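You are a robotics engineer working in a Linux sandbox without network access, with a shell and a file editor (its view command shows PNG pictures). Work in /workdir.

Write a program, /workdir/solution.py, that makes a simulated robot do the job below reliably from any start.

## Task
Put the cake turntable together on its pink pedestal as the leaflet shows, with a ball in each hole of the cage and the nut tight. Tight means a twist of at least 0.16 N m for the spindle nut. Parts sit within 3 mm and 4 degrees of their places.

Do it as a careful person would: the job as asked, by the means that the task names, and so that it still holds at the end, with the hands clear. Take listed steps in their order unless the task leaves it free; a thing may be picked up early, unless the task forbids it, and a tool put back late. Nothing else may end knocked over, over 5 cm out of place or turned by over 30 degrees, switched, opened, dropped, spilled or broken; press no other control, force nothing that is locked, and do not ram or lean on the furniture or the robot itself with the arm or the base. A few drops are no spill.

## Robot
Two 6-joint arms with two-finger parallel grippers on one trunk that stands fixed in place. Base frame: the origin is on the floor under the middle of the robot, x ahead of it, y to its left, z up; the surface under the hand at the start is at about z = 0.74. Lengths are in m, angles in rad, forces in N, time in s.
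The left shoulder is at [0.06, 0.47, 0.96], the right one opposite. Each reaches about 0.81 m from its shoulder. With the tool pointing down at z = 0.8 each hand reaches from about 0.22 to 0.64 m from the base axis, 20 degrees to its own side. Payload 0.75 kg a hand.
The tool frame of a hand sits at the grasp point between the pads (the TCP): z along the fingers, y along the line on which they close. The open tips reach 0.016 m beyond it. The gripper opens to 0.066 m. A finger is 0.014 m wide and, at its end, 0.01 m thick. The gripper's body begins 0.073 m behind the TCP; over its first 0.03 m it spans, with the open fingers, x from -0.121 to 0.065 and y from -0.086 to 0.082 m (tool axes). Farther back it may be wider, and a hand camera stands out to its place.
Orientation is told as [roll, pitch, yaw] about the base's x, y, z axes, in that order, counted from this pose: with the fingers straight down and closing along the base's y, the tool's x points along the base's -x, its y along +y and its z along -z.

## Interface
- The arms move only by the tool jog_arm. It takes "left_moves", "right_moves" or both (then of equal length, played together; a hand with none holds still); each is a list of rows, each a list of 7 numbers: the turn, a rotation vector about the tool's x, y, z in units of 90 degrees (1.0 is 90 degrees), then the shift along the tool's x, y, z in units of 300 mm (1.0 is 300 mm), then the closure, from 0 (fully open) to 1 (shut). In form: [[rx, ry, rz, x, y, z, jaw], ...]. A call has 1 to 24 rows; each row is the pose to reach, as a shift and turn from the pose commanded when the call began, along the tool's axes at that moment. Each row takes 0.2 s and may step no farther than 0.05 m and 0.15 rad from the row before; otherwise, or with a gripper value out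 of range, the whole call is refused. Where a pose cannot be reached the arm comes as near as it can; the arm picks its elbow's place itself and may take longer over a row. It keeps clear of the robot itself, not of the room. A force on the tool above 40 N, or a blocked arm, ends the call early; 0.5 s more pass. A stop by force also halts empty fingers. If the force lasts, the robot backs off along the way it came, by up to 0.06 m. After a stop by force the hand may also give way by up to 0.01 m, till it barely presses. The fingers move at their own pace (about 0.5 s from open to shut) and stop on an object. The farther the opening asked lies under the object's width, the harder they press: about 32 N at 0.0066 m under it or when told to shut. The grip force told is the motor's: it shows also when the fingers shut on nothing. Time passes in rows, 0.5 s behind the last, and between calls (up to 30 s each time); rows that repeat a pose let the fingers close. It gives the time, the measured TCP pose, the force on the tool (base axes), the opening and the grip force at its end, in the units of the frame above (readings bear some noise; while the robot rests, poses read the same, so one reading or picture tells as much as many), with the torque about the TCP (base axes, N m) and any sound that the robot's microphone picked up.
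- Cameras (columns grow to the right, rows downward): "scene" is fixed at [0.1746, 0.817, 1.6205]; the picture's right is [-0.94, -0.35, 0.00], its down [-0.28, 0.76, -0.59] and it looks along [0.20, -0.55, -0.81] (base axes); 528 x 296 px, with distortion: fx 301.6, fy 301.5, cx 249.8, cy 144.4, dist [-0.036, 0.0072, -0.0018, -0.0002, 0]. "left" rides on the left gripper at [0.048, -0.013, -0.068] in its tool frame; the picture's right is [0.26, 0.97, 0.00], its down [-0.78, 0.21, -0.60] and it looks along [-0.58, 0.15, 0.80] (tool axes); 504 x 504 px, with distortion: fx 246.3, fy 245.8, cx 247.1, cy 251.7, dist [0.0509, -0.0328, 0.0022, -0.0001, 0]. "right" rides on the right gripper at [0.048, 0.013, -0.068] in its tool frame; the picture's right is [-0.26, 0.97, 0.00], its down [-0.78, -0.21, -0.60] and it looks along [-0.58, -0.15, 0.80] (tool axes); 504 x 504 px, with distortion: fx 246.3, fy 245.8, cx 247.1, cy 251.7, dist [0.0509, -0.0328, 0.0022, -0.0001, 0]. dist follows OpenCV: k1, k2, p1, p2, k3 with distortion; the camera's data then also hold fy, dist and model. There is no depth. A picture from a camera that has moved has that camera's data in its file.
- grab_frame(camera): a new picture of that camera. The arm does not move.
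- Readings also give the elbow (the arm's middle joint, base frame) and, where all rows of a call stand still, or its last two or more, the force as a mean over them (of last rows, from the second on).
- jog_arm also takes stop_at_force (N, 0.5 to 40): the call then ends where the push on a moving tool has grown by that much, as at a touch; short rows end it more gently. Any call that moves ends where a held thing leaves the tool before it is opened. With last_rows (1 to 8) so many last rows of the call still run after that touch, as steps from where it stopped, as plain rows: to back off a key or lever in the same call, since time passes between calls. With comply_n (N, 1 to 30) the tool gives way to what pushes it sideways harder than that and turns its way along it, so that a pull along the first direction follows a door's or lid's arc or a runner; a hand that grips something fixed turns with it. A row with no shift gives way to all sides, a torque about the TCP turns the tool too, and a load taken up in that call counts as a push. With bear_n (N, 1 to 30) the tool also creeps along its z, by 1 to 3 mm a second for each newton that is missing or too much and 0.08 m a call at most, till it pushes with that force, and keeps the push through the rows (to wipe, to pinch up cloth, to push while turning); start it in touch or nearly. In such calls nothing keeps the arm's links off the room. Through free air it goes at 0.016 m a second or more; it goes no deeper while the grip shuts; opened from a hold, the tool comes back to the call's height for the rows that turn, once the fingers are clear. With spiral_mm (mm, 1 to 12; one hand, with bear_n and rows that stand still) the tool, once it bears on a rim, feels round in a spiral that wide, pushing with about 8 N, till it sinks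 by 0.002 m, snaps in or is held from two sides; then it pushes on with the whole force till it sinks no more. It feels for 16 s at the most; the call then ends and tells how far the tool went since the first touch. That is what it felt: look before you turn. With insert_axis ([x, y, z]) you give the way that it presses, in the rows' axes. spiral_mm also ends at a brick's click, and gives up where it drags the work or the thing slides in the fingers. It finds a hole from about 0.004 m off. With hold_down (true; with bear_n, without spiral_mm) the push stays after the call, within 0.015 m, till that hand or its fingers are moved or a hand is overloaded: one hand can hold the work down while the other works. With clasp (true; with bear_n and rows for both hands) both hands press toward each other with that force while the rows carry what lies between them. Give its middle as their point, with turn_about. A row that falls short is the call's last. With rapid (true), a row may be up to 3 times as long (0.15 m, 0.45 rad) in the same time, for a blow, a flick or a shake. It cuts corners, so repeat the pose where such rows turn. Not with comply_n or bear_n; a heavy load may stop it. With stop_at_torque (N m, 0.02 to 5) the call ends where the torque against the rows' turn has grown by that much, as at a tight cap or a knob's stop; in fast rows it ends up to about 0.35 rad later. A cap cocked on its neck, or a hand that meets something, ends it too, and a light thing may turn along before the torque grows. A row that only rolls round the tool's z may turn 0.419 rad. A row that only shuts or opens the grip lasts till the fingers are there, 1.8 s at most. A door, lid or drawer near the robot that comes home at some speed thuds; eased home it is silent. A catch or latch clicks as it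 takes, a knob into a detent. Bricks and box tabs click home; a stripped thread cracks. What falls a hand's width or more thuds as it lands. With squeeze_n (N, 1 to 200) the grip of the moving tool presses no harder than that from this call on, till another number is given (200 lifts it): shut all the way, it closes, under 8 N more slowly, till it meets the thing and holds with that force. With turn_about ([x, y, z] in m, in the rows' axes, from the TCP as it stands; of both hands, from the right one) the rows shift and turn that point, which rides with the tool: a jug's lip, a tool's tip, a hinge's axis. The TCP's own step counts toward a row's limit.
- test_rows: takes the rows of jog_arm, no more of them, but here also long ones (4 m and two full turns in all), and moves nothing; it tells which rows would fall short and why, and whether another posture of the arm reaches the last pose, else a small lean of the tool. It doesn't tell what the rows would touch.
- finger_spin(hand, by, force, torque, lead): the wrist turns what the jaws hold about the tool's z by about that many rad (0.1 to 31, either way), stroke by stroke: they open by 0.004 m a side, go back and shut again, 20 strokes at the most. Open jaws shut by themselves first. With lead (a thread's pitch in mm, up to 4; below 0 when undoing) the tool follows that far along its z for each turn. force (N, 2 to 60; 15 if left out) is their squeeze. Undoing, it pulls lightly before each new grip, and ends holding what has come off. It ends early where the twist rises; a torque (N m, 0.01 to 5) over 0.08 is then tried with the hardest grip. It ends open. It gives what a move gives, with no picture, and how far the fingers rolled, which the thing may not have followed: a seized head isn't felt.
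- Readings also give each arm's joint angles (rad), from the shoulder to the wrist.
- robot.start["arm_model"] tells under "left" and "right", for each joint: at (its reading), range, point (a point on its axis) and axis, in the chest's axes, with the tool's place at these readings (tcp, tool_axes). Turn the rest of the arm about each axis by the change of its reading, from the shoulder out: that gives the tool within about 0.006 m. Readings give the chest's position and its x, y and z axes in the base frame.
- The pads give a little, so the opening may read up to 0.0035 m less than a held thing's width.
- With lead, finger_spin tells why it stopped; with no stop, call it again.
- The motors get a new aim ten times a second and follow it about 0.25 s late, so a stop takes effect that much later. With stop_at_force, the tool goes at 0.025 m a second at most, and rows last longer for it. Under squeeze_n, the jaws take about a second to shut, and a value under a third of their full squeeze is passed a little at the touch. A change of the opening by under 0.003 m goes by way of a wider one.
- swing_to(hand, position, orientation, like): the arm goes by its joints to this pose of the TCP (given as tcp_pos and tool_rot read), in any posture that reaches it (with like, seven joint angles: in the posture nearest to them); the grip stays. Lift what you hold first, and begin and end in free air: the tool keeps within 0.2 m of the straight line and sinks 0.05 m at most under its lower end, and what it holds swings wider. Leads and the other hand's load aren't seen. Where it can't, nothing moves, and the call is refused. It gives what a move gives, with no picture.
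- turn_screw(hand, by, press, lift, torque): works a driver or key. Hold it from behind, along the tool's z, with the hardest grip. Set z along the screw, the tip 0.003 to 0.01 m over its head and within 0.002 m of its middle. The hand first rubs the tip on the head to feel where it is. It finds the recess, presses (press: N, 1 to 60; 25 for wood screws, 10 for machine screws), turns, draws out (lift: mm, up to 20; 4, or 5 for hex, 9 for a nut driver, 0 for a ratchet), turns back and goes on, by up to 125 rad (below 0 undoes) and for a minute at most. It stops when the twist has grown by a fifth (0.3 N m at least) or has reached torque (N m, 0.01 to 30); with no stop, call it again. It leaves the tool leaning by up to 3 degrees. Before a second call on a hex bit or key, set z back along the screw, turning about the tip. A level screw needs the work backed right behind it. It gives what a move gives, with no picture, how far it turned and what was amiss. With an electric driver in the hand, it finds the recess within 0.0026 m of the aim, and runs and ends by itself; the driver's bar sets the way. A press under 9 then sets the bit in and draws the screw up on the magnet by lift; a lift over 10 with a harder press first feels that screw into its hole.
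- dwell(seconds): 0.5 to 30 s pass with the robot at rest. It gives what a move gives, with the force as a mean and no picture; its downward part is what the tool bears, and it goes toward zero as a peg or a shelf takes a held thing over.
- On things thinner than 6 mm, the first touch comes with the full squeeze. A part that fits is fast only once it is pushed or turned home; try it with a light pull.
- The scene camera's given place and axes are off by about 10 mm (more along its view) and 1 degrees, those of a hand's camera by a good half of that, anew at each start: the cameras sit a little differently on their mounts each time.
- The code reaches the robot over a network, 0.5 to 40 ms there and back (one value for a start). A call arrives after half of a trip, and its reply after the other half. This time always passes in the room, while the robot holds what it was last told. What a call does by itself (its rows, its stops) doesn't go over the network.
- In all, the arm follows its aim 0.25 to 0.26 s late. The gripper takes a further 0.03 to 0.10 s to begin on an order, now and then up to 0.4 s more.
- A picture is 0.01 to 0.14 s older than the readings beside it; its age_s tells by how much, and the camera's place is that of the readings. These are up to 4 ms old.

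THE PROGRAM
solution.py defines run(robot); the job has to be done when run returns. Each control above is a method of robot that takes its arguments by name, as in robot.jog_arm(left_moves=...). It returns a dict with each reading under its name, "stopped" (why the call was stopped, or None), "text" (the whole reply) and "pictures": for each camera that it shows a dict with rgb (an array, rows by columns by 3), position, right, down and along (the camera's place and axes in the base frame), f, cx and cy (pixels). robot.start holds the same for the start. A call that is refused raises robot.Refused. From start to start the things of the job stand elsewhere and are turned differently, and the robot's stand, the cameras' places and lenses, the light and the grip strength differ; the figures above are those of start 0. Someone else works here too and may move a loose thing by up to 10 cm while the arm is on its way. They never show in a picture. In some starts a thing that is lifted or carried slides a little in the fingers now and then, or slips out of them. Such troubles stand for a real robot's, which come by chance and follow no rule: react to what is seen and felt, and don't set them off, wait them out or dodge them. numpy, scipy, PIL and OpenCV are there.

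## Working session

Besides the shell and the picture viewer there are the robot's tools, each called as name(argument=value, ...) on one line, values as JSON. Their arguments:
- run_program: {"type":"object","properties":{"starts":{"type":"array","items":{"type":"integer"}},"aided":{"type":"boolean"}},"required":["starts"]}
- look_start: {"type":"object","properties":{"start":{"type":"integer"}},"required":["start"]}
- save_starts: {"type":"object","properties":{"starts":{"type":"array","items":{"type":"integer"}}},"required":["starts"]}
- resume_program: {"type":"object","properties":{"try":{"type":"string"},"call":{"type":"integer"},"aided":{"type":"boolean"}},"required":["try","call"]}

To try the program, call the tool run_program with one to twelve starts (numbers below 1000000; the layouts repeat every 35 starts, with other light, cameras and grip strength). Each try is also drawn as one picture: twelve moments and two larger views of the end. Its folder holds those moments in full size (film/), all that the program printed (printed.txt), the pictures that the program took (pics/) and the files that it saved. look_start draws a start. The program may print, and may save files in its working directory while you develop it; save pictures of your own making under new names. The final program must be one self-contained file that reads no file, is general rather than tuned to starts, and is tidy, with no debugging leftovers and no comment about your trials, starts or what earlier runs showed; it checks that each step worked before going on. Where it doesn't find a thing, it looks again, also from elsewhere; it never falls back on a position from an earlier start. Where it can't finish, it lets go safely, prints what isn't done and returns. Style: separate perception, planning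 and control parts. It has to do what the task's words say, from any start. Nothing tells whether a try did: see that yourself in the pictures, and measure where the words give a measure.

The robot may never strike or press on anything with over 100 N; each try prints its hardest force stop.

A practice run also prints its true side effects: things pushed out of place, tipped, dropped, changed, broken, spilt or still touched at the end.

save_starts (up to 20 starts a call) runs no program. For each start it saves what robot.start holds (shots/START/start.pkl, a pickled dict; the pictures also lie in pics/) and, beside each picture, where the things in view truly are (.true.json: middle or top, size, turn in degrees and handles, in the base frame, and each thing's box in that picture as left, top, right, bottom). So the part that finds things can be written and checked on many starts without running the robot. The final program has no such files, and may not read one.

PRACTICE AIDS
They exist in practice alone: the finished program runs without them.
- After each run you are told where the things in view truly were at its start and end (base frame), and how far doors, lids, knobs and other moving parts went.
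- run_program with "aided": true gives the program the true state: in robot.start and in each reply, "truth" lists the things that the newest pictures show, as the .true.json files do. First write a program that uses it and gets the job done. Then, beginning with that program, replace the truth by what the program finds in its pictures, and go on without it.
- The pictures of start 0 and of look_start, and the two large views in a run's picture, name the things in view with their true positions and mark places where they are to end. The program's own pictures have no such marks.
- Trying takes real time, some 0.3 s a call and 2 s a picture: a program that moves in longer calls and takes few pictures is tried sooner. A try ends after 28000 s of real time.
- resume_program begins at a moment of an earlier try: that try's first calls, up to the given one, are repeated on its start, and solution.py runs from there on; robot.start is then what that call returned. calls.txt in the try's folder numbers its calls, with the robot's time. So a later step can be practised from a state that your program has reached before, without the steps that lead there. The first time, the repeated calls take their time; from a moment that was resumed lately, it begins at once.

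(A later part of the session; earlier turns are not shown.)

```bash
cd /workdir && cat src/e_job.py && sed -n 480,738p src/b_perception.py
```

```text
# ======================================================================================================
# The job
# ======================================================================================================

class Job:
    """The leaflet's steps. Each one checks its result, and can be begun again after a trouble."""

    ATTEMPTS = 8
    CLOSE_LOOKS = {"left": ((PEDESTAL, (-1.2, 0, 1.3)), (CAGE, (0,)), (PLATTER, (0.8,))),
                   "right": ((CAGE, (1.2, 0, -1.3)), (DISC, (0.5,)), (PEDESTAL, (0,)))}

    def __init__(self, robot):
        self.room = Room()
        self.hands = Hands(robot, self.room)

    def steps(self):
        return [("finding the parts", self.survey), ("bringing the pedestal within reach", self.ready_pedestal),
                ("the bush", self.fit_bush), ("the cage", self.fit_cage),
                *[(f"ball {number}", self.add_ball) for number in range(1, len(POCKETS) + 1)],
                ("a ball in each hole", self.complete_cage), ("the disc", self.fit_disc),
                ("starting the nut", self.start_nut), ("tightening the nut", self.tighten_nut),
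                ("the platter", self.fit_platter)]

    def persist(self, step):
        """Tries a step till it has worked; False if it never does."""
        for attempt in range(self.ATTEMPTS):
            try:
                if attempt:
                    self.hands.recover(regrasp=attempt > 1)
                step()
                return True
            except Exception as trouble:  # whatever goes wrong, the hands must still end empty and clear
                print(f"Trouble: {trouble}.")
        return False

    def survey(self):
        """Looks the table over, and calibrates both arms on the large parts that they see."""
        hands, room, pictures = self.hands, self.room, []
        for arm in hands.arms:
            arm.anchor()
        for arm in hands.arms:
            swept = hands.sweep(arm)
            arm.camera.balance([picture.raw for picture in swept])
            calibrate_mount(arm.camera, swept)
            room.note_landmarks(swept)
            pictures += swept
            for shape, turns in self.CLOSE_LOOKS[arm.hand]:
                spot = room.sighted(shape)
                close = [] if spot is None else hands.look_round(spot, turns, arm)
                room.note_landmarks(close)
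                pictures += close
        if room.sighted(PEDESTAL) is None:
            raise Trouble("the pedestal cannot be found")
        room.furnish([arm.camera for arm in hands.arms], pictures)

    def ready_pedestal(self):
        pedestal = self.room.built_in(PEDESTAL)
        spot = nearer_spot(self.hands.left.chain, pedestal.spot, self.room.besides(pedestal))
        if spot is not None:
            self.hands.slide_pedestal(spot)

    def confirm(self, shape, height, picture, tolerance=0.004):
        """Checks in the picture that a part sits on its seat; if not, it counts as loose again."""
        room, thing = self.room, self.room.built_in(shape)
        if not room.refit(thing, picture, 0.005):
            self.hands.miss(thing)
        off = thing.spot - room.on_axis(height)
        if max(norm(off[:2]), off[2]) > tolerance or thing.place[2, 2] < np.cos(0.08):
            thing.fitted = False
            raise Trouble(f"the {shape.name} is not on its seat")
        thing.place = pose(room.on_axis(height))

    def fit_part(self, shape, rest, entry):
        if not self.room.built_in(shape):
            arm = self.hands.fetch(shape, self.room.on_axis(rest))
            self.hands.thread_on(rest, entry)
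            self.hands.leave(self.room.on_axis(rest), True)
            picture = arm.look()
            self.hands.check_stack(picture)
            self.confirm(shape, rest, picture)

    def fit_bush(self):
        self.fit_part(BUSH, RACE, THREAD_TOP)

    def fit_cage(self):
        self.fit_part(CAGE, RACE, SHOULDER)

    def fit_disc(self):
        self.fit_part(DISC, DISC_SEAT, SHOULDER)

    def count_balls(self):
        arm = self.hands.nearest_arm(self.room.on_axis(0))
        picture = self.hands.view(arm, viewpoint(arm.chain, self.room.on_axis(RACE), distance=0.15))
        if not self.room.inspect_cage(picture, margin=0.0):
            self.hands.check_stack(picture)
            raise Trouble("the cage's holes do not show")
        return sum(self.room.filled)

    def add_ball(self):
        hands, room = self.hands, self.room
        if not any(room.filled) and not hands.load:
            self.count_balls()
        if not all(room.filled):
            index = room.filled.index(False)
            arm = hands.fetch(BALL, room.pocket(index) + 0.0062 * UP)
            hands.drop_in(index)
            room.inspect_cage(arm.look())
            if not room.filled[index]:
                hands.last_seen[BALL] = room.pocket(index)
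                raise Trouble("the ball did not stay in its hole")

    def complete_cage(self):
        if self.hands.load or self.count_balls() < len(POCKETS):
            self.add_ball()
            if self.count_balls() < len(POCKETS):
                raise Trouble("a hole of the cage is still empty")

    def start_nut(self):
        hands, room, arm = self.hands, self.room, self.hands.left
        if not room.built_in(NUT):
            hands.fetch(NUT, room.on_axis(NUT_START), [arm], [0.0])
            hands.thread_on(NUT_START, THREAD_TOP, nut_attitude(arm.chain, room.on_axis(NUT_START), STROKE))
            hands.catch_thread()
            picture = arm.look()
            hands.check_stack(picture)
            self.confirm(NUT, NUT_START - PITCH, picture)

    def tighten_nut(self):
        self.start_nut()
        nut = self.room.built_in(NUT)
        self.hands.screw_down(nut)
        nut.place = pose(self.room.on_axis(NUT_SEAT))
        picture = self.hands.left.look()
        self.hands.check_stack(picture)
        if not self.room.refit(nut, picture, 0.003) or norm(nut.spot - self.room.on_axis(NUT_SEAT)) > 0.003:
            raise Trouble("the nut is not down on the bush")

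    def fit_platter(self):
        hands, room, arm = self.hands, self.room, self.hands.left
        if not room.built_in(PLATTER):
            if not hands.load:
                platter, _, *pinch = hands.plan_pinch()
                hands.take_platter(platter, *pinch)
            hands.lay_platter()
        picture = hands.view(arm, viewpoint(arm.chain, room.on_axis(PLATTER_SEAT + PLATTER.height)))
        self.confirm(PLATTER, PLATTER_SEAT, picture, 0.009)

    def withdraw(self):
        self.hands.recover(regrasp=True)
        for arm in self.hands.arms:
            self.hands.park(arm)


def run(robot):
    job = Job(robot)
    steps = job.steps()
    while steps and job.persist(steps[0][1]):
        steps.pop(0)
    job.persist(job.withdraw)
    print("Not done: " + ", ".join(name for name, _ in steps) + "." if steps else "The turntable is together.")
        free &= thing.distance(grid) > 0.6 * min(shape.radius, shape.height / 2)
    scores, (total, weights) = np.zeros(free.shape), np.zeros((2, free.sum()))
    for picture in pictures:
        scores[free], counts = votes(shape, picture, grid[free], rotation, things)
        if shape.hint and len(pictures) > 1:  # the pictures may disagree by some millimetres
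            scores = cv2.dilate(scores, cv2.getStructuringElement(cv2.MORPH_ELLIPSE, (5, 5))) * free
        total, weights = total + scores[free] * counts, weights + counts
    spots, scores, found = grid[free] - shape.height / 2 * rotation[:, 2], total / (weights + 2), []
    while len(found) < 12 and len(spots) and scores.max() > least:
        near = norm(spots - spots[scores.argmax()], axis=1) < 1.7 * shape.radius + 0.003
        crest = np.maximum(scores - 0.8 * scores.max(), 0) * near
        found.append((scores.max(), pose(crest @ spots / crest.sum(), rotation)))
        scores[near] = -1
    return found


def calibrate_mount(camera, pictures):
    """Finds where the camera sits on the hand from the outline of the open fingers."""
    still = copy.copy(pictures[0])
    still.raw = np.sort([picture.raw for picture in pictures], 0)[len(pictures) * 3 // 4]
    shape, camera.mount = fingers_shape(still.width), camera.told
    offsets = itertools.product(0.008 * np.arange(-2, 3), 0.006 * np.arange(-2, 3), (0, 0.012, -0.012))
    fits = [fit(shape, still.tool @ pose(offset), [still], [0.008] * 6, (30, 20, 12, 7, 4, 3, 2, 2))
            for offset in offsets]
    best = max(fits, key=lambda found: found.count)
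    camera.mount = camera.by_fingers = inv(best.place) @ still.tool @ camera.told
    return best


def sight(shape, picture, level):
    """A large part in one picture, fitted so loosely that the arm's errors do not matter; or None."""
    best = None
    for _, guess in search(shape, [picture], level)[:2]:
        found = fit(shape, guess, [picture], [0.02, 0.02, 0.015, 0.07, 0.07, 1e-4], WIDE)
        fair = found.place[2, 2] > 0.98 and abs(found.place[2, 3] - level) < 0.04
        if fair and found.share > 0.72 and found.count > 55 and (best is None or found.count > best.count):
            best = found
    return best


def calibrate_arms(cameras, sightings, levels, slack=0.0006):
    """Finds the joints' errors that make all sightings of the large parts agree.

    A sighting is a picture, a shape, its pose in the camera's frame, and the weight of that pose.
    Returns where the parts stand.
    """
    size = 18 * len(cameras)
    shapes = list(dict.fromkeys(shape for _, shape, _, _ in sightings))
    spots = [np.median([(picture.place @ seen)[:3, 3] for picture, other, seen, _ in sightings if other is shape], 0)
             for shape in shapes]
    start = np.r_[np.zeros(size), np.ravel([[*spot[:2], levels[shape][0]] for shape, spot in zip(shapes, spots)])]
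    doubt = np.r_[np.tile(np.repeat([0.01, 0.045, 0.003, 0.005, slack, 0.002], 3), len(cameras)),
                  np.ravel([[0.1, 0.1, levels[shape][1]] for shape in shapes])]
    noise = np.diag(np.square([0.0003, 0.0003, 0.0004, 0.003, 0.003]))
    whiten = [inv(np.linalg.cholesky(inv(weight[:5, :5] + np.eye(5)) + noise)) for *_, weight in sightings]
    backs = [inv(seen) for _, _, seen, _ in sightings]

    def misses(values):
        arms = dict(zip(cameras, values[:size].reshape(-1, 18)))
        places, views, rows = values[size:].reshape(-1, 3), {}, []
        for (picture, shape, _, _), back, scale in zip(sightings, backs, whiten):
            if picture not in views:
                camera, own = picture.camera, arms[picture.camera]
                views[picture] = inv(camera.chain.true_pose(picture.joints, own[:12]) @ twist(own[12:]) @ camera.by_fingers)
            error = back @ views[picture]
            rows.append(scale @ np.r_[apply(error, places[shapes.index(shape)]), -error[1, 2], error[0, 2]])
        return np.array(rows)

    values, trust = start, np.ones(len(sightings))
    for limit in (40, 12, 5, 3):
        values = least_squares(lambda x: np.r_[(misses(x) * trust[:, None]).ravel(), (x - start) / doubt], values,
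                               x_scale=doubt, method="lm", max_nfev=3 * len(values)).x
        bad = norm(misses(values), axis=1)
        trust = 1 / (1 + (bad / limit) ** 2)
    for camera, own in zip(cameras, values[:size].reshape(-1, 18)):
        camera.chain.errors, camera.mount = own[:12], twist(own[12:]) @ camera.by_fingers
    return dict(zip(shapes, values[size:].reshape(-1, 3)))


def floor_at(spot, things):
    """The height of the table or tray under a spot."""
    trays = [thing for thing in things if thing.shape is TRAY]
    on_tray = any((abs(apply(inv(tray.place), spot)[:2]) < TRAY_HALF).all() for tray in trays)
    return TABLE + TRAY_FLOOR * on_tray


def slipped_poses(shape, held):
    """Poses that a part may have taken between the fingers: it can slide out, and the platter can droop and swing."""
    slides = (0, 0.005, 0.01, 0.015)
    if shape in (BALL, NUT):  # these are too short to slide far
        return []
    if shape is not PLATTER:
        return [shifted(held, slide) for slide in itertools.product((0, -0.005, 0.005), [0], slides)]
    pinch, changes = pose(RIM), np.arange(-0.05, 0.5, 0.05) - np.arcsin(held[2, 2])
    turns = [pinch @ pose(rotation=rot_y(change) @ rot_z(swing)) @ inv(pinch) @ pose(rotation=rot_z(-swing))
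             for change in changes for swing in (-0.07, 0, 0.07)]
    return [shifted(held, slide * UP) @ turn for slide in slides for turn in turns]


def fit_held(shape, held, picture):
    """A part's pose between the fingers, or None if the picture does not show it there."""
    def rated(guess):
        if shape is PLATTER:  # its socket tells the right fit from the near ones
            found = fit(PLATTER_SIDE, picture.tool @ guess, [picture], [0.005] * 3 + [0.06, 0.06, 1e-4], WIDE)
            return 0.75 * found.share + 0.25 * fit(SOCKET, found.place, [picture], [1e-5] * 6, (2,)).share, found.place
        tilt = 1e-4 if shape is BALL else 0.06
        found = fit(shape, picture.tool @ guess, [picture], [0.002, 0.002, 0.002, tilt, tilt, 1e-4], WIDE)
        return found.share, found.place

    score, place = rated(held)
    if score < 0.78:
        score, place = max([(score + 0.08, place), *map(rated, slipped_poses(shape, held))], key=lambda pair: pair[0])
    return inv(picture.tool) @ place if score > 0.53 else None


class Room:
    """The things on the table, as the pictures have shown them."""

    LANDMARKS = {PEDESTAL: (TABLE, 0.0003), CAGE: (TABLE + TRAY_FLOOR, 0.002), DISC: (TABLE + TRAY_FLOOR, 0.002),
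                 PLATTER: (TABLE + 0.017, 0.02)}  # the height of each one's foot, and how sure that is
    LIKENESS = {BALL: 0.46, BUSH: 0.56, NUT: 0.56}  # the least score that makes a spot worth a visit

    def __init__(self):
        self.things, self.sightings, self.false_spots = [], [], []
        self.filled = [False] * len(POCKETS)

    def loose(self, shape):
        return [thing for thing in self.things if thing.shape is shape and not thing.fitted]

    def built_in(self, shape):
        return next((thing for thing in self.things if thing.shape is shape and thing.fitted), None)

    def besides(self, *things):
        return [thing for thing in self.things if thing not in things]

    def on_axis(self, height):
        return self.built_in(PEDESTAL).spot + height * UP

    def pocket(self, index):
        return apply(self.built_in(CAGE).place, POCKETS[index])

    def note_landmarks(self, pictures):
        for picture, (shape, (level, _)) in itertools.product(pictures, self.LANDMARKS.items()):
            found = sight(shape, picture, level)
            if found:
                self.sightings.append((picture, shape, inv(picture.place) @ found.place, found.weight))

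    def sighted(self, shape):
        """Roughly where a landmark has been seen, or None."""
        spots = [(picture.place @ seen)[:3, 3] for picture, other, seen, _ in self.sightings if other is shape]
        return np.median(spots, 0) if spots else None

    def furnish(self, cameras, pictures):
        """Calibrates the arms on the landmarks, then finds all the rest in the pictures."""
        spots = calibrate_arms(cameras, self.sightings, self.LANDMARKS)
        self.things = [Thing(shape, pose(spot), shape is PEDESTAL) for shape, spot in spots.items()]
        for shape, count, around in ((LEAFLET, 1, (np.array([0.7, 0.2]), np.array([0.2, 0.4]))), (TRAY, 2, None)):
            for _, guess in search(shape, pictures, TABLE, around=around, least=0.45)[:count]:
                found = fit(shape, guess, pictures, [0.01, 0.01, 1e-4, 1e-4, 1e-4, 0.05], blockers=self.things)
                self.things.append(Thing(shape, found.place))
        for shape in (PLATTER, DISC, CAGE, BUSH, NUT):
            if not self.loose(shape):
                self.find(shape, pictures)
        for tray, platter in itertools.product(self.loose(TRAY), self.loose(PLATTER)):
            if norm(tray.spot - platter.spot) < 0.2:
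                self.things.append(Thing(POST, tray.place @ pose(POST_SPOT)))
        self.find(BALL, pictures, most=len(POCKETS))

    def find(self, shape, pictures, around=None, most=1, fallen=False):
        """Searches the pictures for loose parts of a kind; a bush that has fallen may lie on its side."""
        others = [thing for thing in self.things if not (shape is PLATTER and thing.shape is POST)]
        stances = [(TABLE + 0.002, np.eye(3))] + [(TABLE + 0.03, np.eye(3))] * (shape is PLATTER)
        if fallen and shape is BUSH:
            stances += [(TABLE + 0.002, rot_z(turn) @ rot_y(np.pi / 2)) for turn in np.arange(12) * np.pi / 12]
        least = self.LIKENESS.get(shape, 0.4)
        options = [(score - 0.1 * sum(norm(place[:3, 3] - spot) < 0.01 for spot in self.false_spots), place)
                   for level, rotation in stances
                   for score, place in search(shape, pictures, level, others, around, least, rotation)]
        for score, place in sorted(options, key=lambda option: -option[0])[:most]:
            if shape.radius > 0.03:
                found = fit(shape, place, pictures, [0.006, 0.006, 0.004, 0.02, 0.02, 1e-4], blockers=others)
                place, score = found.place, score * (found.share > 0.2)
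            else:
                place[2, 3] += floor_at(place[:3, 3], self.things) - TABLE - 0.002
            if score > least:
                self.things.append(Thing(shape, place))

    def refit(self, thing, picture, height_doubt=0.001):
        """Measures a part anew from close by; False if it is not there."""
        shape, place, reaches = thing.shape, thing.place, WIDE
        doubt = [0.003, 0.003, height_doubt, 10 * height_doubt, 10 * height_doubt, 1e-4]
        if thing.lying:
            doubt = [height_doubt, 0.004, 0.004, 0.15, 1e-3, 1e-4]
        elif shape.radius < 0.03:
            reaches = (5, 3, 2, 2)
            if not thing.fitted:
                spots = search(shape, [picture], thing.spot[2], around=(thing.spot, 0.012), least=0.38)
                if not spots:
                    return False
                place = spots[0][1]
        if shape is not BALL:
            found = fit(shape, place, [picture], doubt, reaches, self.besides(thing))
            if found.share < 0.45 or found.count < 10:
                return False
            place = found.place
        thing.place = place
        return True

    def stack_shape(self):
        """The turntable as far as it is built: its base and the topmost wide part show best."""
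        stack = [(thing.shape, thing.spot[2] - self.on_axis(0)[2]) for thing in self.things
                 if thing.fitted and thing.shape is not BALL]
        shape = Shape("turntable", [(radius, bottom + lift, top + lift)
                                    for part, lift in stack for radius, bottom, top in part.bodies])
        part, lift = max((item for item in stack if item[0].radius > 0.03), key=lambda item: item[1])
        return shape.add(part) if part is PEDESTAL else shape.add(BASE).add(part, lift)

    def move_stack(self, spot):
        shift = spot - self.on_axis(0)
        for thing in self.things:
            if thing.fitted:
                thing.place = shifted(thing.place, shift)

    def refit_stack(self, picture, blockers=()):
        """Measures the turntable anew if enough of it shows; False if it is plainly not where it was."""
        others = [thing for thing in self.things if not thing.fitted or thing.shape is BALL] + list(blockers)
        found = fit(self.stack_shape(), pose(self.on_axis(0)), [picture], [0.003, 0.003, 0.0015, 0.01, 0.01, 1e-4],
                    WIDE, others)
        if found.count >= 20 and found.share > 0.45:
            self.move_stack(apply(found.place, HUB_TOP * UP) - HUB_TOP * UP)
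        return found.share > 0.25 or found.visible < 30

    def find_stack(self, pictures):
        shape = self.stack_shape()
        for _, guess in search(shape, pictures, TABLE, around=(self.on_axis(0), 0.15), least=0.3)[:1]:
            self.move_stack(fit(shape, guess, pictures, [0.006, 0.006, 0.001, 0.005, 0.005, 1e-4]).place[:3, 3])

    def inspect_cage(self, picture, blockers=(), margin=0.05):
        """Finds how the cage is turned and which of its pockets hold a ball; False if it does not show.

        What is known of a pocket stands unless the picture goes against it by the margin."""
        cage, eye = self.built_in(CAGE), picture.place[:3, 3]
        balls = [thing for thing in self.things if thing.shape is BALL and thing.fitted]
        blockers = [self.built_in(BUSH), self.built_in(PEDESTAL), *blockers]
        fits = [fit(CAGE_HOLES, pose(cage.spot, cage.place[:3, :3] @ rot_z(turn)), [picture],
                    [0.003, 0.003, 0.001, 0.01, 0.01, 0.08], blockers=blockers) for turn in np.arange(-3, 4) * 0.15]
        found = max(fits, key=lambda option: option.count)
        if found.share < 0.45 or found.count < 30:
            return False
        self.move_stack(found.place[:3, 3] - RACE * UP)
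        cage.place = pose(cage.spot, rot_z(np.arctan2(found.place[1, 0], found.place[0, 0])))
        for index in range(len(POCKETS)):
            rough = roughness(picture, self.pocket(index))
            core = self.pocket(index) + 0.008 * UP + 0.005 * compass(6)
            if rough is not None and not any(blocker.hides(core, eye).any() for blocker in blockers):
                self.filled[index] = bool(rough > 0.13 + (-margin if self.filled[index] else margin))
        self.things = self.besides(*balls) + [Thing(BALL, pose(self.pocket(index)), True)
                                              for index in np.flatnonzero(self.filled)]
        return True
```

```bash
cd /workdir && sed -n 1,480p src/b_perception.py
```

```text
# ======================================================================================================
# Perception
# ======================================================================================================

class Shape:
    """A part as the camera sees it: edges and round bodies about an origin in the middle of its foot.

    Bodies are cylinders (radius, bottom, top). A cue names the colour on the inner side of an outline;
    a hint names what must show near the part's middle for a spot to be worth a closer look.
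    """

    def __init__(self, name, bodies=(), hint=None):
        self.name, self.bodies, self.hint = name, list(bodies), hint
        self.edges, self.walls, self.sphere = [], [], 0.0

    def edge(self, points, tangents, faces, cue, crease):
        """Edge points between two faces; they show as an outline, or also as a crease."""
        spread = [np.broadcast_to(np.array(item, float), np.shape(points)) for item in (points, tangents, *faces)]
        self.edges.append((*spread, cue, crease))
        return self

    def rim(self, radius, height, lid=1, cue=None, crease=False, hole=False, at=(0, 0), count=None):
        around = compass(count or int(np.clip(radius * 1500, 20, 96)))
        return self.edge(np.r_[at, height] + radius * around, np.cross(UP, around),
                         (-around if hole else around, lid * UP), cue, crease)

    def drum(self, radius, bottom, top, cue=None, **options):
        if top - bottom > 0.6 * radius and not options:
            self.walls.append((radius, bottom, top, cue))
        return self.rim(radius, top, 1, cue, **options).rim(radius, bottom, -1, cue, **options)

    def bore(self, radius, height, at=(0, 0)):
        return self.rim(radius, height, crease=True, hole=True, at=at)

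    def plate(self, radius, bottom, top, cue):
        return self.rim(radius, top, 1, cue, crease=True).rim(radius, bottom, -1, cue)

    def line(self, start, end, outward, cue=None, count=16):
        points = np.linspace(start, end, count)
        return self.edge(points, unit(points[-1] - points[0]), (outward, outward), cue, None)

    def ball(self, radius):
        self.sphere = radius
        return self

    def add(self, other, lift=0.0):
        """Takes in the edges of another part that stands higher by the lift."""
        self.edges += [(points + lift * UP, *rest) for points, *rest in other.edges]
        self.walls += [(radius, bottom + lift, top + lift, cue) for radius, bottom, top, cue in other.walls]
        return self

    def outline(self, eye, every=1):
        """Yields points, unit steps outward across the sight line, which points show, and the cue."""
        eye = eye[..., None, :]
        for points, tangents, first, second, cue, crease in self.edges:
            points, tangents, first, second = (item[::every] for item in (points, tangents, first, second))
            sight = eye - points
            faces = (sight * first).sum(-1) > 0, (sight * second).sum(-1) > 0
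            across = unit(np.cross(tangents, sight))
            across *= np.sign((across * (first + second)).sum(-1, keepdims=True) + 1e-9)
            shows = faces[0] | faces[1] if crease else faces[0] ^ faces[1]
            yield points + 0 * sight, across, shows | (crease is None), cue
        for radius, bottom, top, cue in self.walls:
            heights = np.linspace(bottom, top, int((top - bottom) / 0.0025) + 2)[1:-1][::every]
            graze = np.arccos(np.minimum(1, radius / (norm(eye[..., :2], axis=-1) + 1e-9)))
            angles = np.arctan2(eye[..., 1], eye[..., 0]) + graze * np.repeat([1, -1], len(heights))
            across = np.stack([np.cos(angles), np.sin(angles), 0 * angles], -1)
            yield radius * across + np.tile(heights, 2)[:, None] * UP, across, graze + 0 * angles > 0.2, cue
        if self.sphere:
            sight, around = eye - self.sphere * UP, compass(32 // every)
            level = unit(np.cross(sight, [0.02, 0.03, 1.0]))
            across = around[:, :1] * level + around[:, 1:2] * np.cross(unit(sight), level)
            reach = self.sphere / np.sqrt(1 - self.sphere ** 2 / (sight ** 2).sum(-1, keepdims=True))
            yield self.sphere * UP + reach * across, across, np.ones(across.shape[:-1], bool), None

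    def hides(self, points, eye, shrink=0.0006):
        """Which points lie behind one of the bodies."""
        sight, hidden = eye - points, np.zeros(points.shape[:-1], bool)
        climb = np.where(abs(sight[..., 2]) < 1e-9, 1e-9, sight[..., 2])
        nearest = -(points[..., :2] * sight[..., :2]).sum(-1) / ((sight[..., :2] ** 2).sum(-1) + 1e-12)
        for radius, bottom, top in self.bodies:
            ends = np.clip([(height - points[..., 2]) / climb for height in (bottom + shrink, top - shrink)], 0, 1)
            passing = points[..., :2] + np.clip(nearest, ends.min(0), ends.max(0))[..., None] * sight[..., :2]
            hidden |= (ends[0] != ends[1]) & (norm(passing, axis=-1) < radius - shrink)
        return hidden

    def turned_over(self, place):
        return place @ pose(self.height * UP, rot_y(np.pi))

    @property
    def radius(self):
        return max((body[0] for body in self.bodies), default=0.15)

    @property
    def height(self):
        return max((body[2] for body in self.bodies), default=0.0)


# Heights above the pedestal's foot.
RACE, DISC_SEAT, PLATTER_SEAT, HUB_TOP, SHOULDER = 0.0543, 0.0733, 0.0786, 0.0943, 0.095
NUT_SEAT, NUT_START, THREAD_TOP = 0.0975, 0.1057, 0.109
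PITCH = 0.00125
CAGE_PLATE, POCKETS = 0.008, 0.047 * compass(6)
SKIRT, SOCKET_DEPTH, RIM = 0.025, 0.034, np.array([-0.11, 0.0, 0.032])
TRAY_FLOOR, TRAY_RIM, TRAY_HALF, POST_SPOT = 0.004, 0.012, np.array([0.17, 0.14]), np.array([0.045, 0.0, 0.004])
LEAFLET_HALF, LEAFLET_TOP = 0.21, np.array([0.193, 0.0, 0.265])
WORK_AREA = np.array([[0.2, -0.55], [0.78, 0.95]])

BASE = Shape("base").rim(0.085, 0.0078, cue="pink", crease=True)
PEDESTAL = Shape("pedestal", [(0.085, 0, 0.0078), (0.0645, 0.047, RACE), (0.005, RACE, THREAD_TOP)])
PEDESTAL.add(BASE).rim(0.06425, RACE, cue="grey", crease=True)
BUSH = Shape("bush", [(0.009, 0, 0.041)], "brass").drum(0.009, 0.0005, 0.0402, "yellow")
CAGE = Shape("cage", [(0.064, 0.003, CAGE_PLATE), (0.0147, 0, 0.018)]).plate(0.064, 0.003, CAGE_PLATE, "green")
CAGE_HOLES = Shape("holes", CAGE.bodies).add(CAGE)
for pocket in POCKETS:
    CAGE_HOLES.bore(0.0101, CAGE_PLATE, pocket[:2])
CAGE.bore(0.0095, 0.018)
BALL = Shape("ball", [(0.0095, 0, 0.019)], "glint").ball(0.0095)
DISC = Shape("disc", [(0.064, 0, 0.0053), (0.02, 0.0053, 0.021)]).drum(0.064, 0, 0.0053, "dark").bore(0.0094, 0.021)
NUT = Shape("nut", [(0.014, 0, 0.0115), (0.0122, 0.0115, 0.013)], "brass").drum(0.0137, 0.001, 0.0114, "yellow")
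NUT.bore(0.0042, 0.013)
PLATTER = Shape("platter", [(0.0343, 0, SKIRT), (0.11, SKIRT, 0.039)]).rim(0.11, 0.039, cue="white", crease=True)
SOCKET = Shape("socket", [(0.0343, 0, SOCKET_DEPTH), (0.11, SOCKET_DEPTH, 0.039)])
SOCKET.rim(0.0343, 0, -1, crease=True).walls.append((0.0343, 0, SKIRT, None))
PLATTER_SIDE = Shape("platter's side", SOCKET.bodies).add(SOCKET)
PLATTER_SIDE.rim(0.11, 0.039, crease=True, count=300).rim(0.11, SKIRT, -1, crease=True, count=240)
POST = Shape("post", [(0.02, 0, 0.06)])


def tray_shape():
    shape = Shape("tray")
    for normal in compass(4):
        middle, along = np.r_[TRAY_HALF, 0] * normal + TRAY_RIM * UP, np.r_[TRAY_HALF - 0.025, 0] * np.cross(UP, normal)
        shape.line(middle - along, middle + along, normal, "grey", 24)
    return shape


def leaflet_shape():
    half = np.array([0, LEAFLET_HALF, 0])
    shape = Shape("leaflet").line(-half, half, -LEAFLET_TOP, "white", 40)
    return shape.line(half, half + LEAFLET_TOP / 2, half, "white").line(-half, LEAFLET_TOP / 2 - half, -half, "white")


TRAY, LEAFLET = tray_shape(), leaflet_shape()

FINGER_TIP, FINGER_FRONT, FINGER_BACK = 0.0152, 0.008, -0.0016


def finger_corners(side, width):
    """A finger's two corners at the tip, and the ways in which its outline runs back from them."""
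    near, far = (np.array([x, side * width / 2, FINGER_TIP]) for x in (FINGER_FRONT, FINGER_BACK))
    return near, far, np.array([0.209, side * 0.414, -1]), np.array([-0.350, side * 0.0953, -1])


def fingers_shape(width):
    shape = Shape("fingers")
    for side in (1, -1):
        near, far, near_way, far_way = finger_corners(side, width)
        back = near + [0, side * 0.0026, 0]
        shape.line(0.85 * near + 0.15 * far, 0.15 * near + 0.85 * far, [0, -side, 1], "dark", 8)
        shape.line(far + 0.003 * far_way, far + 0.05 * far_way, [-1, -side, 0], "dark", 24)
        shape.line(back + 0.003 * near_way, back + 0.036 * near_way, [1, side * 0.3, 1], "dark", 20)
    return shape


@dataclass(eq=False)
class Thing:
    """Something in the room, where it was last seen, and whether it is built into the turntable."""
    shape: Shape
    place: np.ndarray
    fitted: bool = False

    @property
    def spot(self):
        return self.place[:3, 3]

    @property
    def lying(self):
        return self.place[2, 2] < 0.5

    def hides(self, points, eye):
        inward = inv(self.place)
        return self.shape.hides(apply(inward, points), apply(inward, eye), -0.0015)

    def distance(self, points, footprint=False):
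        """How far the points are from it, or from the ground that it takes up."""
        x, y, z = np.moveaxis(apply(inv(self.place), points), -1, 0)
        if self.shape is LEAFLET:
            slope = unit(LEAFLET_TOP)
            return np.max([z * slope[0] - x * slope[2], abs(y) - LEAFLET_HALF, z - LEAFLET_TOP[2]], 0)
        if self.shape is TRAY:
            beyond = np.stack([abs(x), abs(y)], -1) - TRAY_HALF
            outside = norm(np.maximum(beyond, 0), axis=-1) + np.minimum(beyond.max(-1), 0)
            rim = np.maximum(abs(outside + 0.004) - 0.004, z - TRAY_RIM)
            return rim if footprint else np.minimum(rim, np.maximum(outside, z - TRAY_FLOOR + 0.004))
        if footprint:
            return np.hypot(x, y) - self.shape.bodies[0][0]
        gaps = [(np.hypot(x, y) - radius, np.maximum(bottom - z, z - top)) for radius, bottom, top in self.shape.bodies]
        return np.min([np.hypot(*np.maximum(gap, 0)) + np.minimum(np.maximum(*gap), 0) for gap in gaps], 0)


def sample(image, pixels):
    flat = np.asarray(pixels, np.float32).reshape(-1, 2)
    rows = np.concatenate([flat, np.zeros((256 - len(flat) % 256, 2), np.float32)]).reshape(-1, 256, 2)
    values = cv2.remap(image, rows, None, cv2.INTER_LINEAR, borderMode=cv2.BORDER_REPLICATE)
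    return values.reshape(-1, *image.shape[2:])[:len(flat)].reshape(pixels.shape[:-1] + image.shape[2:])


class Camera:
    """A hand's camera: its lens, where it truly sits on the hand, and its colour cast."""

    WOOD = np.array([1.0, 0.775, 0.5])

    def __init__(self, shot, chain, joints):
        self.chain = chain
        self.focus, self.centre = np.array([shot["f"], shot["fy"]]), np.array([shot["cx"], shot["cy"]])
        self.distortion = np.array(shot["dist"], float)
        self.told = inv(chain.forward(joints)) @ self.place_of(shot)
        self.mount = self.by_fingers = self.told
        self.gains = np.ones(3, np.float32)

    @staticmethod
    def place_of(shot):
        axes = np.array([shot["right"], shot["down"], shot["along"]]).T
        return pose(shot["position"], Rotation.from_matrix(axes).as_matrix())

    def project(self, points):
        depth = np.maximum(points[..., 2], 1e-4)
        x, y = points[..., 0] / depth, points[..., 1] / depth
        k1, k2, p1, p2, k3 = self.distortion
        square = np.minimum(x * x + y * y, 2.5)
        radial = 1 + square * (k1 + square * (k2 + square * k3))
        radial, mixed = radial + 2 * np.clip(p1 * y + p2 * x, -0.1, 0.1), square[..., None] * [p2, p1]
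        return (np.stack([x * radial, y * radial], -1) + mixed) * self.focus + self.centre

    def balance(self, images):
        """Sets the gains so that the table's wood has the same hue in every light."""
        colours = np.concatenate([image[:220:4, ::4].reshape(-1, 3) for image in images]).astype(float)
        colours = colours[(colours[:, 0] > 50) & (colours[:, 0] < 245)]
        hues = colours / colours[:, :1]
        wood = (hues[:, 2] < 0.72 * hues[:, 1]) & (hues[:, 2] > 0.15) & (hues[:, 1] > 0.5) & (hues[:, 1] < 0.9)
        if wood.sum() > 200:
            self.gains = (self.WOOD / np.median(hues[wood], 0)).astype(np.float32)


class Picture:
    """A picture of a hand's camera, with the arm's posture and what the hand itself covers."""

    def __init__(self, camera, shot, width):
        self.camera, self.raw, self.width = camera, shot["rgb"], width
        self.joints = camera.chain.inverse(camera.place_of(shot) @ inv(camera.told))

    @property
    def tool(self):
        return self.camera.chain.true_pose(self.joints)

    @property
    def place(self):
        return self.tool @ self.camera.mount

    @functools.lru_cache(24)
    def layer(self, name):
        """The colours, a colour cue, or the pixels in which the room cannot be seen."""
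        return np.float32(self.covered() if name == "covered" else self.tint(name))

    def tint(self, name):
        if name == "colour":
            return cv2.GaussianBlur(self.raw.astype(np.float32) * self.camera.gains, (0, 0), 0.7)
        colour = self.layer("colour")
        red, green, blue = cv2.split(colour)
        light = (red + green + blue) / 3 + 8
        if name == "pink":
            return np.clip(((red + blue) / 2 - green) / light * 5, 0, 1)
        if name == "green":
            return np.log(np.maximum(green - np.maximum(red, blue), 0) + 0.1 * light + 3) * 0.7
        if name == "yellow":
            glare = np.clip(np.minimum(np.minimum(red, green / self.camera.gains[1]) - 215, green - blue) / 20, 0, 1)
            return np.maximum(3 * glare, 5 * (np.minimum(green, red * 0.95) - blue) / (green + 6))
        if name == "brass":
            return cv2.dilate(self.layer("yellow"), np.ones((15, 15))) > 2.5
        if name == "glint":
            peaks = cv2.morphologyEx(np.log(light), cv2.MORPH_TOPHAT, np.ones((11, 11)))
            return cv2.dilate(peaks, np.ones((21, 21))) > 0.12
        if name == "grey":
            return np.clip(1.4 - (red - np.minimum(green, blue)) / light * 3, 0, 1)
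        if name == "white":
            return 2 * np.log(blue + 8)
        return -2 * np.log(light)

    def covered(self):
        mask = np.ones(self.raw.shape[:2], np.uint8)
        mask[4:-4, 4:-4] = 0
        for side in (1, -1):
            near, far, near_way, far_way = finger_corners(side, self.width)
            back = near + [0, side * 0.0026, 0]
            chain = [far + length * far_way for length in (0.075, 0.06, 0.04, 0.02, 0)] + [near]
            chain += [back + length * near_way for length in (0, 0.015, 0.03)]
            pixels = self.camera.project(apply(inv(self.camera.mount), np.array(chain)))
            edge = np.sign(pixels[-1, 0] - pixels[5, 0]) * 2000
            rise = min(0, (pixels[-1, 1] - pixels[-2, 1]) / abs(pixels[-1, 0] - pixels[-2, 0]))
            corners = [pixels[-1] + [edge, 2000 * rise], [edge, 2000], [pixels[0, 0], 2000]]
            cv2.fillPoly(mask, [np.int32(np.vstack([pixels, corners]).round())], 1)
        return cv2.dilate(mask, np.ones((7, 7), np.uint8))

    def clear(self, pixels):
        return sample(self.layer("covered"), pixels) < 0.5

    def trace(self, pixels, normals, cue, reach):
        """How far along each normal the best edge lies, in pixels, and whether there is one."""
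        steps = np.arange(-reach - 2, reach + 2.01, 0.5)
        lines = pixels[:, None] + steps[:, None] * normals[:, None]
        colours, steps = sample(self.layer("colour"), lines), steps[4:-4]
        slope = norm(colours[:, 5:-3] - colours[:, 3:-5], axis=2)
        score = slope / np.sqrt(colours[:, 4:-4].mean(2) + 10) * np.exp(-0.7 * (steps / reach) ** 2)
        if cue:
            level = sample(self.layer(cue), lines)
            score *= np.clip(3 * (level[:, :-8] - level[:, 8:]) - 0.15, 0, 1)
        score[:, 1:-1] *= (slope[:, 1:-1] >= slope[:, 2:]) & (slope[:, 1:-1] > slope[:, :-2])
        score[:, [0, -1]] = 0
        rows, best = np.arange(len(pixels)), np.clip(score.argmax(1), 1, len(steps) - 2)
        before, peak, after = (slope[rows, best + step] for step in (-1, 0, 1))
        fine = np.clip(0.25 * (before - after) / np.minimum(before - 2 * peak + after, -1e-6), -0.5, 0.5)
        return steps[best] + fine, score[rows, best] > 0.3


@dataclass
class Fit:
    """Where a shape was found; the share of its visible outline that lies on edges tells how surely."""
    place: np.ndarray
    count: int
    visible: int
    weight: np.ndarray

    @property
    def share(self):
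        return self.count / max(self.visible, 1)


WIDE = (12, 8, 5, 3, 2, 2)  # how many pixels away a fit seeks its edges, round by round


def measure(shape, place, picture, reach, blockers):
    """The outline's misses in pixels, how they change with the shape's pose, and which have an edge."""
    relative = inv(picture.place) @ place
    eye, parts = inv(relative)[:3, 3], [(np.zeros(0), np.zeros((0, 6)), np.zeros(0, bool))]
    for points, across, shows, cue in shape.outline(eye):
        pixels = picture.camera.project(apply(relative, points))
        shows = shows & (bool(shape.sphere) | ~shape.hides(points, eye))
        if shape.name != "fingers":
            shows &= picture.clear(pixels)
        for blocker in blockers:
            shows &= ~blocker.hides(apply(place, points), apply(place, eye))
        if not shows.any():
            continue
        points, across, pixels = points[shows], across[shows], pixels[shows]
        moved = picture.camera.project(apply(relative, points[:, None] + 1e-5 * np.eye(3)))
        flow = (moved - pixels[:, None]) / 1e-5
        along = np.einsum("ni,nij->nj", np.cross(across, eye - points), flow)
        normals = unit(along[:, ::-1] * [1, -1])
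        normals *= np.sign(np.einsum("ni,nij,nj->n", across, flow, normals))[:, None]
        pull = np.einsum("nij,nj->ni", flow, normals)
        misses, found = picture.trace(pixels, normals, cue, reach)
        parts.append((misses, np.c_[pull, np.cross(points, pull)], found))
    return [np.concatenate(column) for column in zip(*parts)]


def fit(shape, guess, pictures, doubt, reaches=(8, 5, 3, 2), blockers=()):
    """Moves the shape from a guess, uncertain by doubt in its own six axes, onto the pictures' edges."""
    place, prior = guess, np.diag(1 / np.square(doubt))
    for reach in reaches:
        misses, slopes, found = map(np.concatenate, zip(*(measure(shape, place, picture, reach, blockers)
                                                          for picture in pictures)))
        drift, step = untwist(inv(guess) @ place), np.zeros(6)
        for scale in reach * np.array([1, 0.5, 0.3, 0.2, 0.2]):
            trust = found / (1 + ((misses - slopes @ step) / scale) ** 2) / max(1, reach / 2) ** 2
            weight = slopes.T @ (slopes * trust[:, None])
            step = np.linalg.solve(weight + prior, slopes.T @ (trust * misses) - prior @ drift)
        place = place @ twist(step)
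    hits = found & (abs(misses - slopes @ step) < 0.8)
    return Fit(place, int(hits.sum()), len(hits), weight)


def outline_likeness(shape, picture, spots, rotation):
    """For each spot: how well the colours on both sides of the outline fit, and how much of it shows."""
    place = picture.place
    eyes, inward = np.float32((place[:3, 3] - spots) @ rotation), np.float32(rotation.T @ place[:3, :3])
    total, seen, whole = np.zeros((3, len(spots)))
    for points, across, shows, cue in shape.outline(eyes, 2):
        sight, offset = points - eyes[:, None], across * (0.002 if shape.radius < 0.03 else 0.007)
        inner, outer = (picture.camera.project((sight + way * offset) @ inward) for way in (-1, 1))
        clear = shows & picture.clear(inner) & picture.clear(outer)
        if cue:
            contrast = sample(picture.layer(cue), inner) - sample(picture.layer(cue), outer)
            total += (np.clip(contrast / 0.7, -1, 1) * clear).sum(1)
            seen, whole = seen + clear.sum(1), whole + shows.sum(1)
    return total / np.maximum(seen, 1), seen / np.maximum(whole, 1)


def ball_rings(picture, spots, rings, count):
    """Pixels on rings about each ball; the inner ones follow the core, in which it mirrors the room."""
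    inward, radius = inv(picture.place), BALL.sphere
    sight = apply(inward, spots + radius * UP)
    level, middle = unit(np.cross(sight, [0, 1, 0])), picture.camera.project(sight)
    axes = [(picture.camera.project(sight + radius * way) - picture.camera.project(sight - radius * way)) / 2
            for way in (level, np.cross(unit(sight), level))]
    rise = picture.camera.project(apply(inward, spots + 1.2 * radius * UP)) - middle
    rings = np.array(rings)[:, None, None]
    around = np.einsum("rai,inj->nraj", rings * compass(count)[:, :2], np.array(axes))
    return middle[:, None, None] + around + rise[:, None, None] * (rings < 0.8)


def ball_likeness(shape, picture, spots, rotation):
    """A steel ball shows as a grey core with a glint, closed all round and not part of any bright line."""
    pixels = ball_rings(picture, spots, (0.15, 0.35, 0.55, 0.75, 0.95, 1.2, 1.5), 16)
    colours = sample(picture.layer("colour"), pixels) + 8
    logs, light = np.log(colours), np.log(colours.mean(-1))
    blue, core = logs[..., 2] - logs[..., 0], np.sort(light[:, :3].reshape(len(spots), -1))
    peak = core[:, -3:].mean(1)

    def line_through(rings):
        return rings.max(1).reshape(-1, 2, 8).min(1).max(1)

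    glint = np.minimum(peak - np.maximum(core[:, :24].mean(1), np.sort(light[:, 3])[:, -5]), 0.6)
    closed = np.log(np.sort(norm(np.diff(logs[:, 1:6], axis=1), axis=-1).sum(1))[:, :3].mean(1) + 0.05)
    lone = np.clip(peak - line_through(light[:, 4:6]), -0.2, 0.5)
    grey = np.clip(blue[:, :3].mean((1, 2)) - line_through(blue[:, 5:]), -0.2, 0.4)
    tinted = np.minimum(abs(logs[:, :3] @ [-0.5, 1, -0.5]).mean((1, 2)), 0.2)
    shade = np.clip(np.median(light[:, 5:], (1, 2)) - np.median(light[:, 3:5], (1, 2)), -0.3, 0.2)
    score = 0.4 * glint + 0.37 * closed + 1.15 * lone + 0.65 * grey - 5.5 * tinted + shade + 0.04
    if np.median(norm(spots - picture.place[:3, 3], axis=1)) < 0.18:
        rim = np.log(sample(picture.layer("colour"), ball_rings(picture, spots, (0.9, 1.05, 1.2), 32)) + 8)
        steps = norm(np.diff(rim, axis=1), axis=-1)
        score = 0.4 * score + 0.8 * np.clip(10 * steps[:, 0] - 15 * steps[:, 1], -0.3, 1).mean(1)
    return np.maximum(score, 0), picture.clear(pixels).mean((1, 2)) ** 3


def roughness(picture, spot):
    """How mottled a pocket looks: a ball mirrors the room, the bare race is plain. None if it is hidden."""
    pixels = ball_rings(picture, spot[None] - 0.002 * UP, (0.15, 0.3, 0.45, 0.6), 16).reshape(-1, 2)
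    colours = sample(picture.layer("colour"), pixels)
    steel = colours[:, 1] < 1.15 * np.maximum(colours[:, 0], colours[:, 2])
    if not picture.clear(pixels).all() or steel.sum() < 25:
        return None
    light, plane = np.log(colours[steel].mean(1) + 8), np.c_[pixels - pixels.mean(0), np.ones(len(pixels))][steel]
    return np.median(abs(light - plane @ np.linalg.lstsq(plane, light, rcond=None)[0]))


def votes(shape, picture, middles, rotation, things):
    """For each place of a part's middle: how like it the picture looks there, and how much that counts."""
    place, (scores, counts) = picture.place, np.zeros((2, len(middles)))
    ranges = norm(middles - place[:3, 3], axis=1)
    pixels = picture.camera.project(apply(inv(place), middles))
    keep = np.flatnonzero((abs(pixels - picture.camera.centre) < 290).all(1) & (ranges < 0.52))
    if shape.hint:
        keep = keep[picture.clear(pixels[keep])]
    for thing in things:
        keep = keep[~thing.hides(middles[keep], place[:3, 3])]
    counts[keep] = 1 / np.maximum(ranges[keep], 0.2) ** 2
    if shape.hint:
        keep = keep[sample(picture.layer(shape.hint), pixels[keep]) > 0.5]
    likeness = ball_likeness if shape.sphere else outline_likeness
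    for some in (keep[first:first + 3000] for first in range(0, len(keep), 3000)):
        scores[some], showing = likeness(shape, picture, middles[some] - shape.height / 2 * rotation[:, 2], rotation)
        counts[some] *= showing * (showing > 0.4)
    return scores * (counts > 0), counts


def search(shape, pictures, level, things=(), around=None, least=0.25, rotation=np.eye(3)):
    """Places where the pictures together show such a part, as (score, pose), best first.

    The level is the height of the part's lowest point; around is a middle and how far from it to look."""
    low, high = WORK_AREA if around is None else (around[0][:2] - around[1], around[0][:2] + around[1])
    step = 0.008 if shape.radius > 0.03 else 0.002 if (high - low).max() > 0.05 else 0.001
    level += shape.height / 2 if rotation[2, 2] > 0.5 else shape.radius
    grid = np.stack(np.meshgrid(*map(np.arange, low, high, [step] * 2), level), -1)[:, :, 0]
    free = grid[..., 0] > STAND[0]
    for thing in things:
        free &= thing.distance(grid) > 0.6 * min(shape.radius, shape.height / 2)
```

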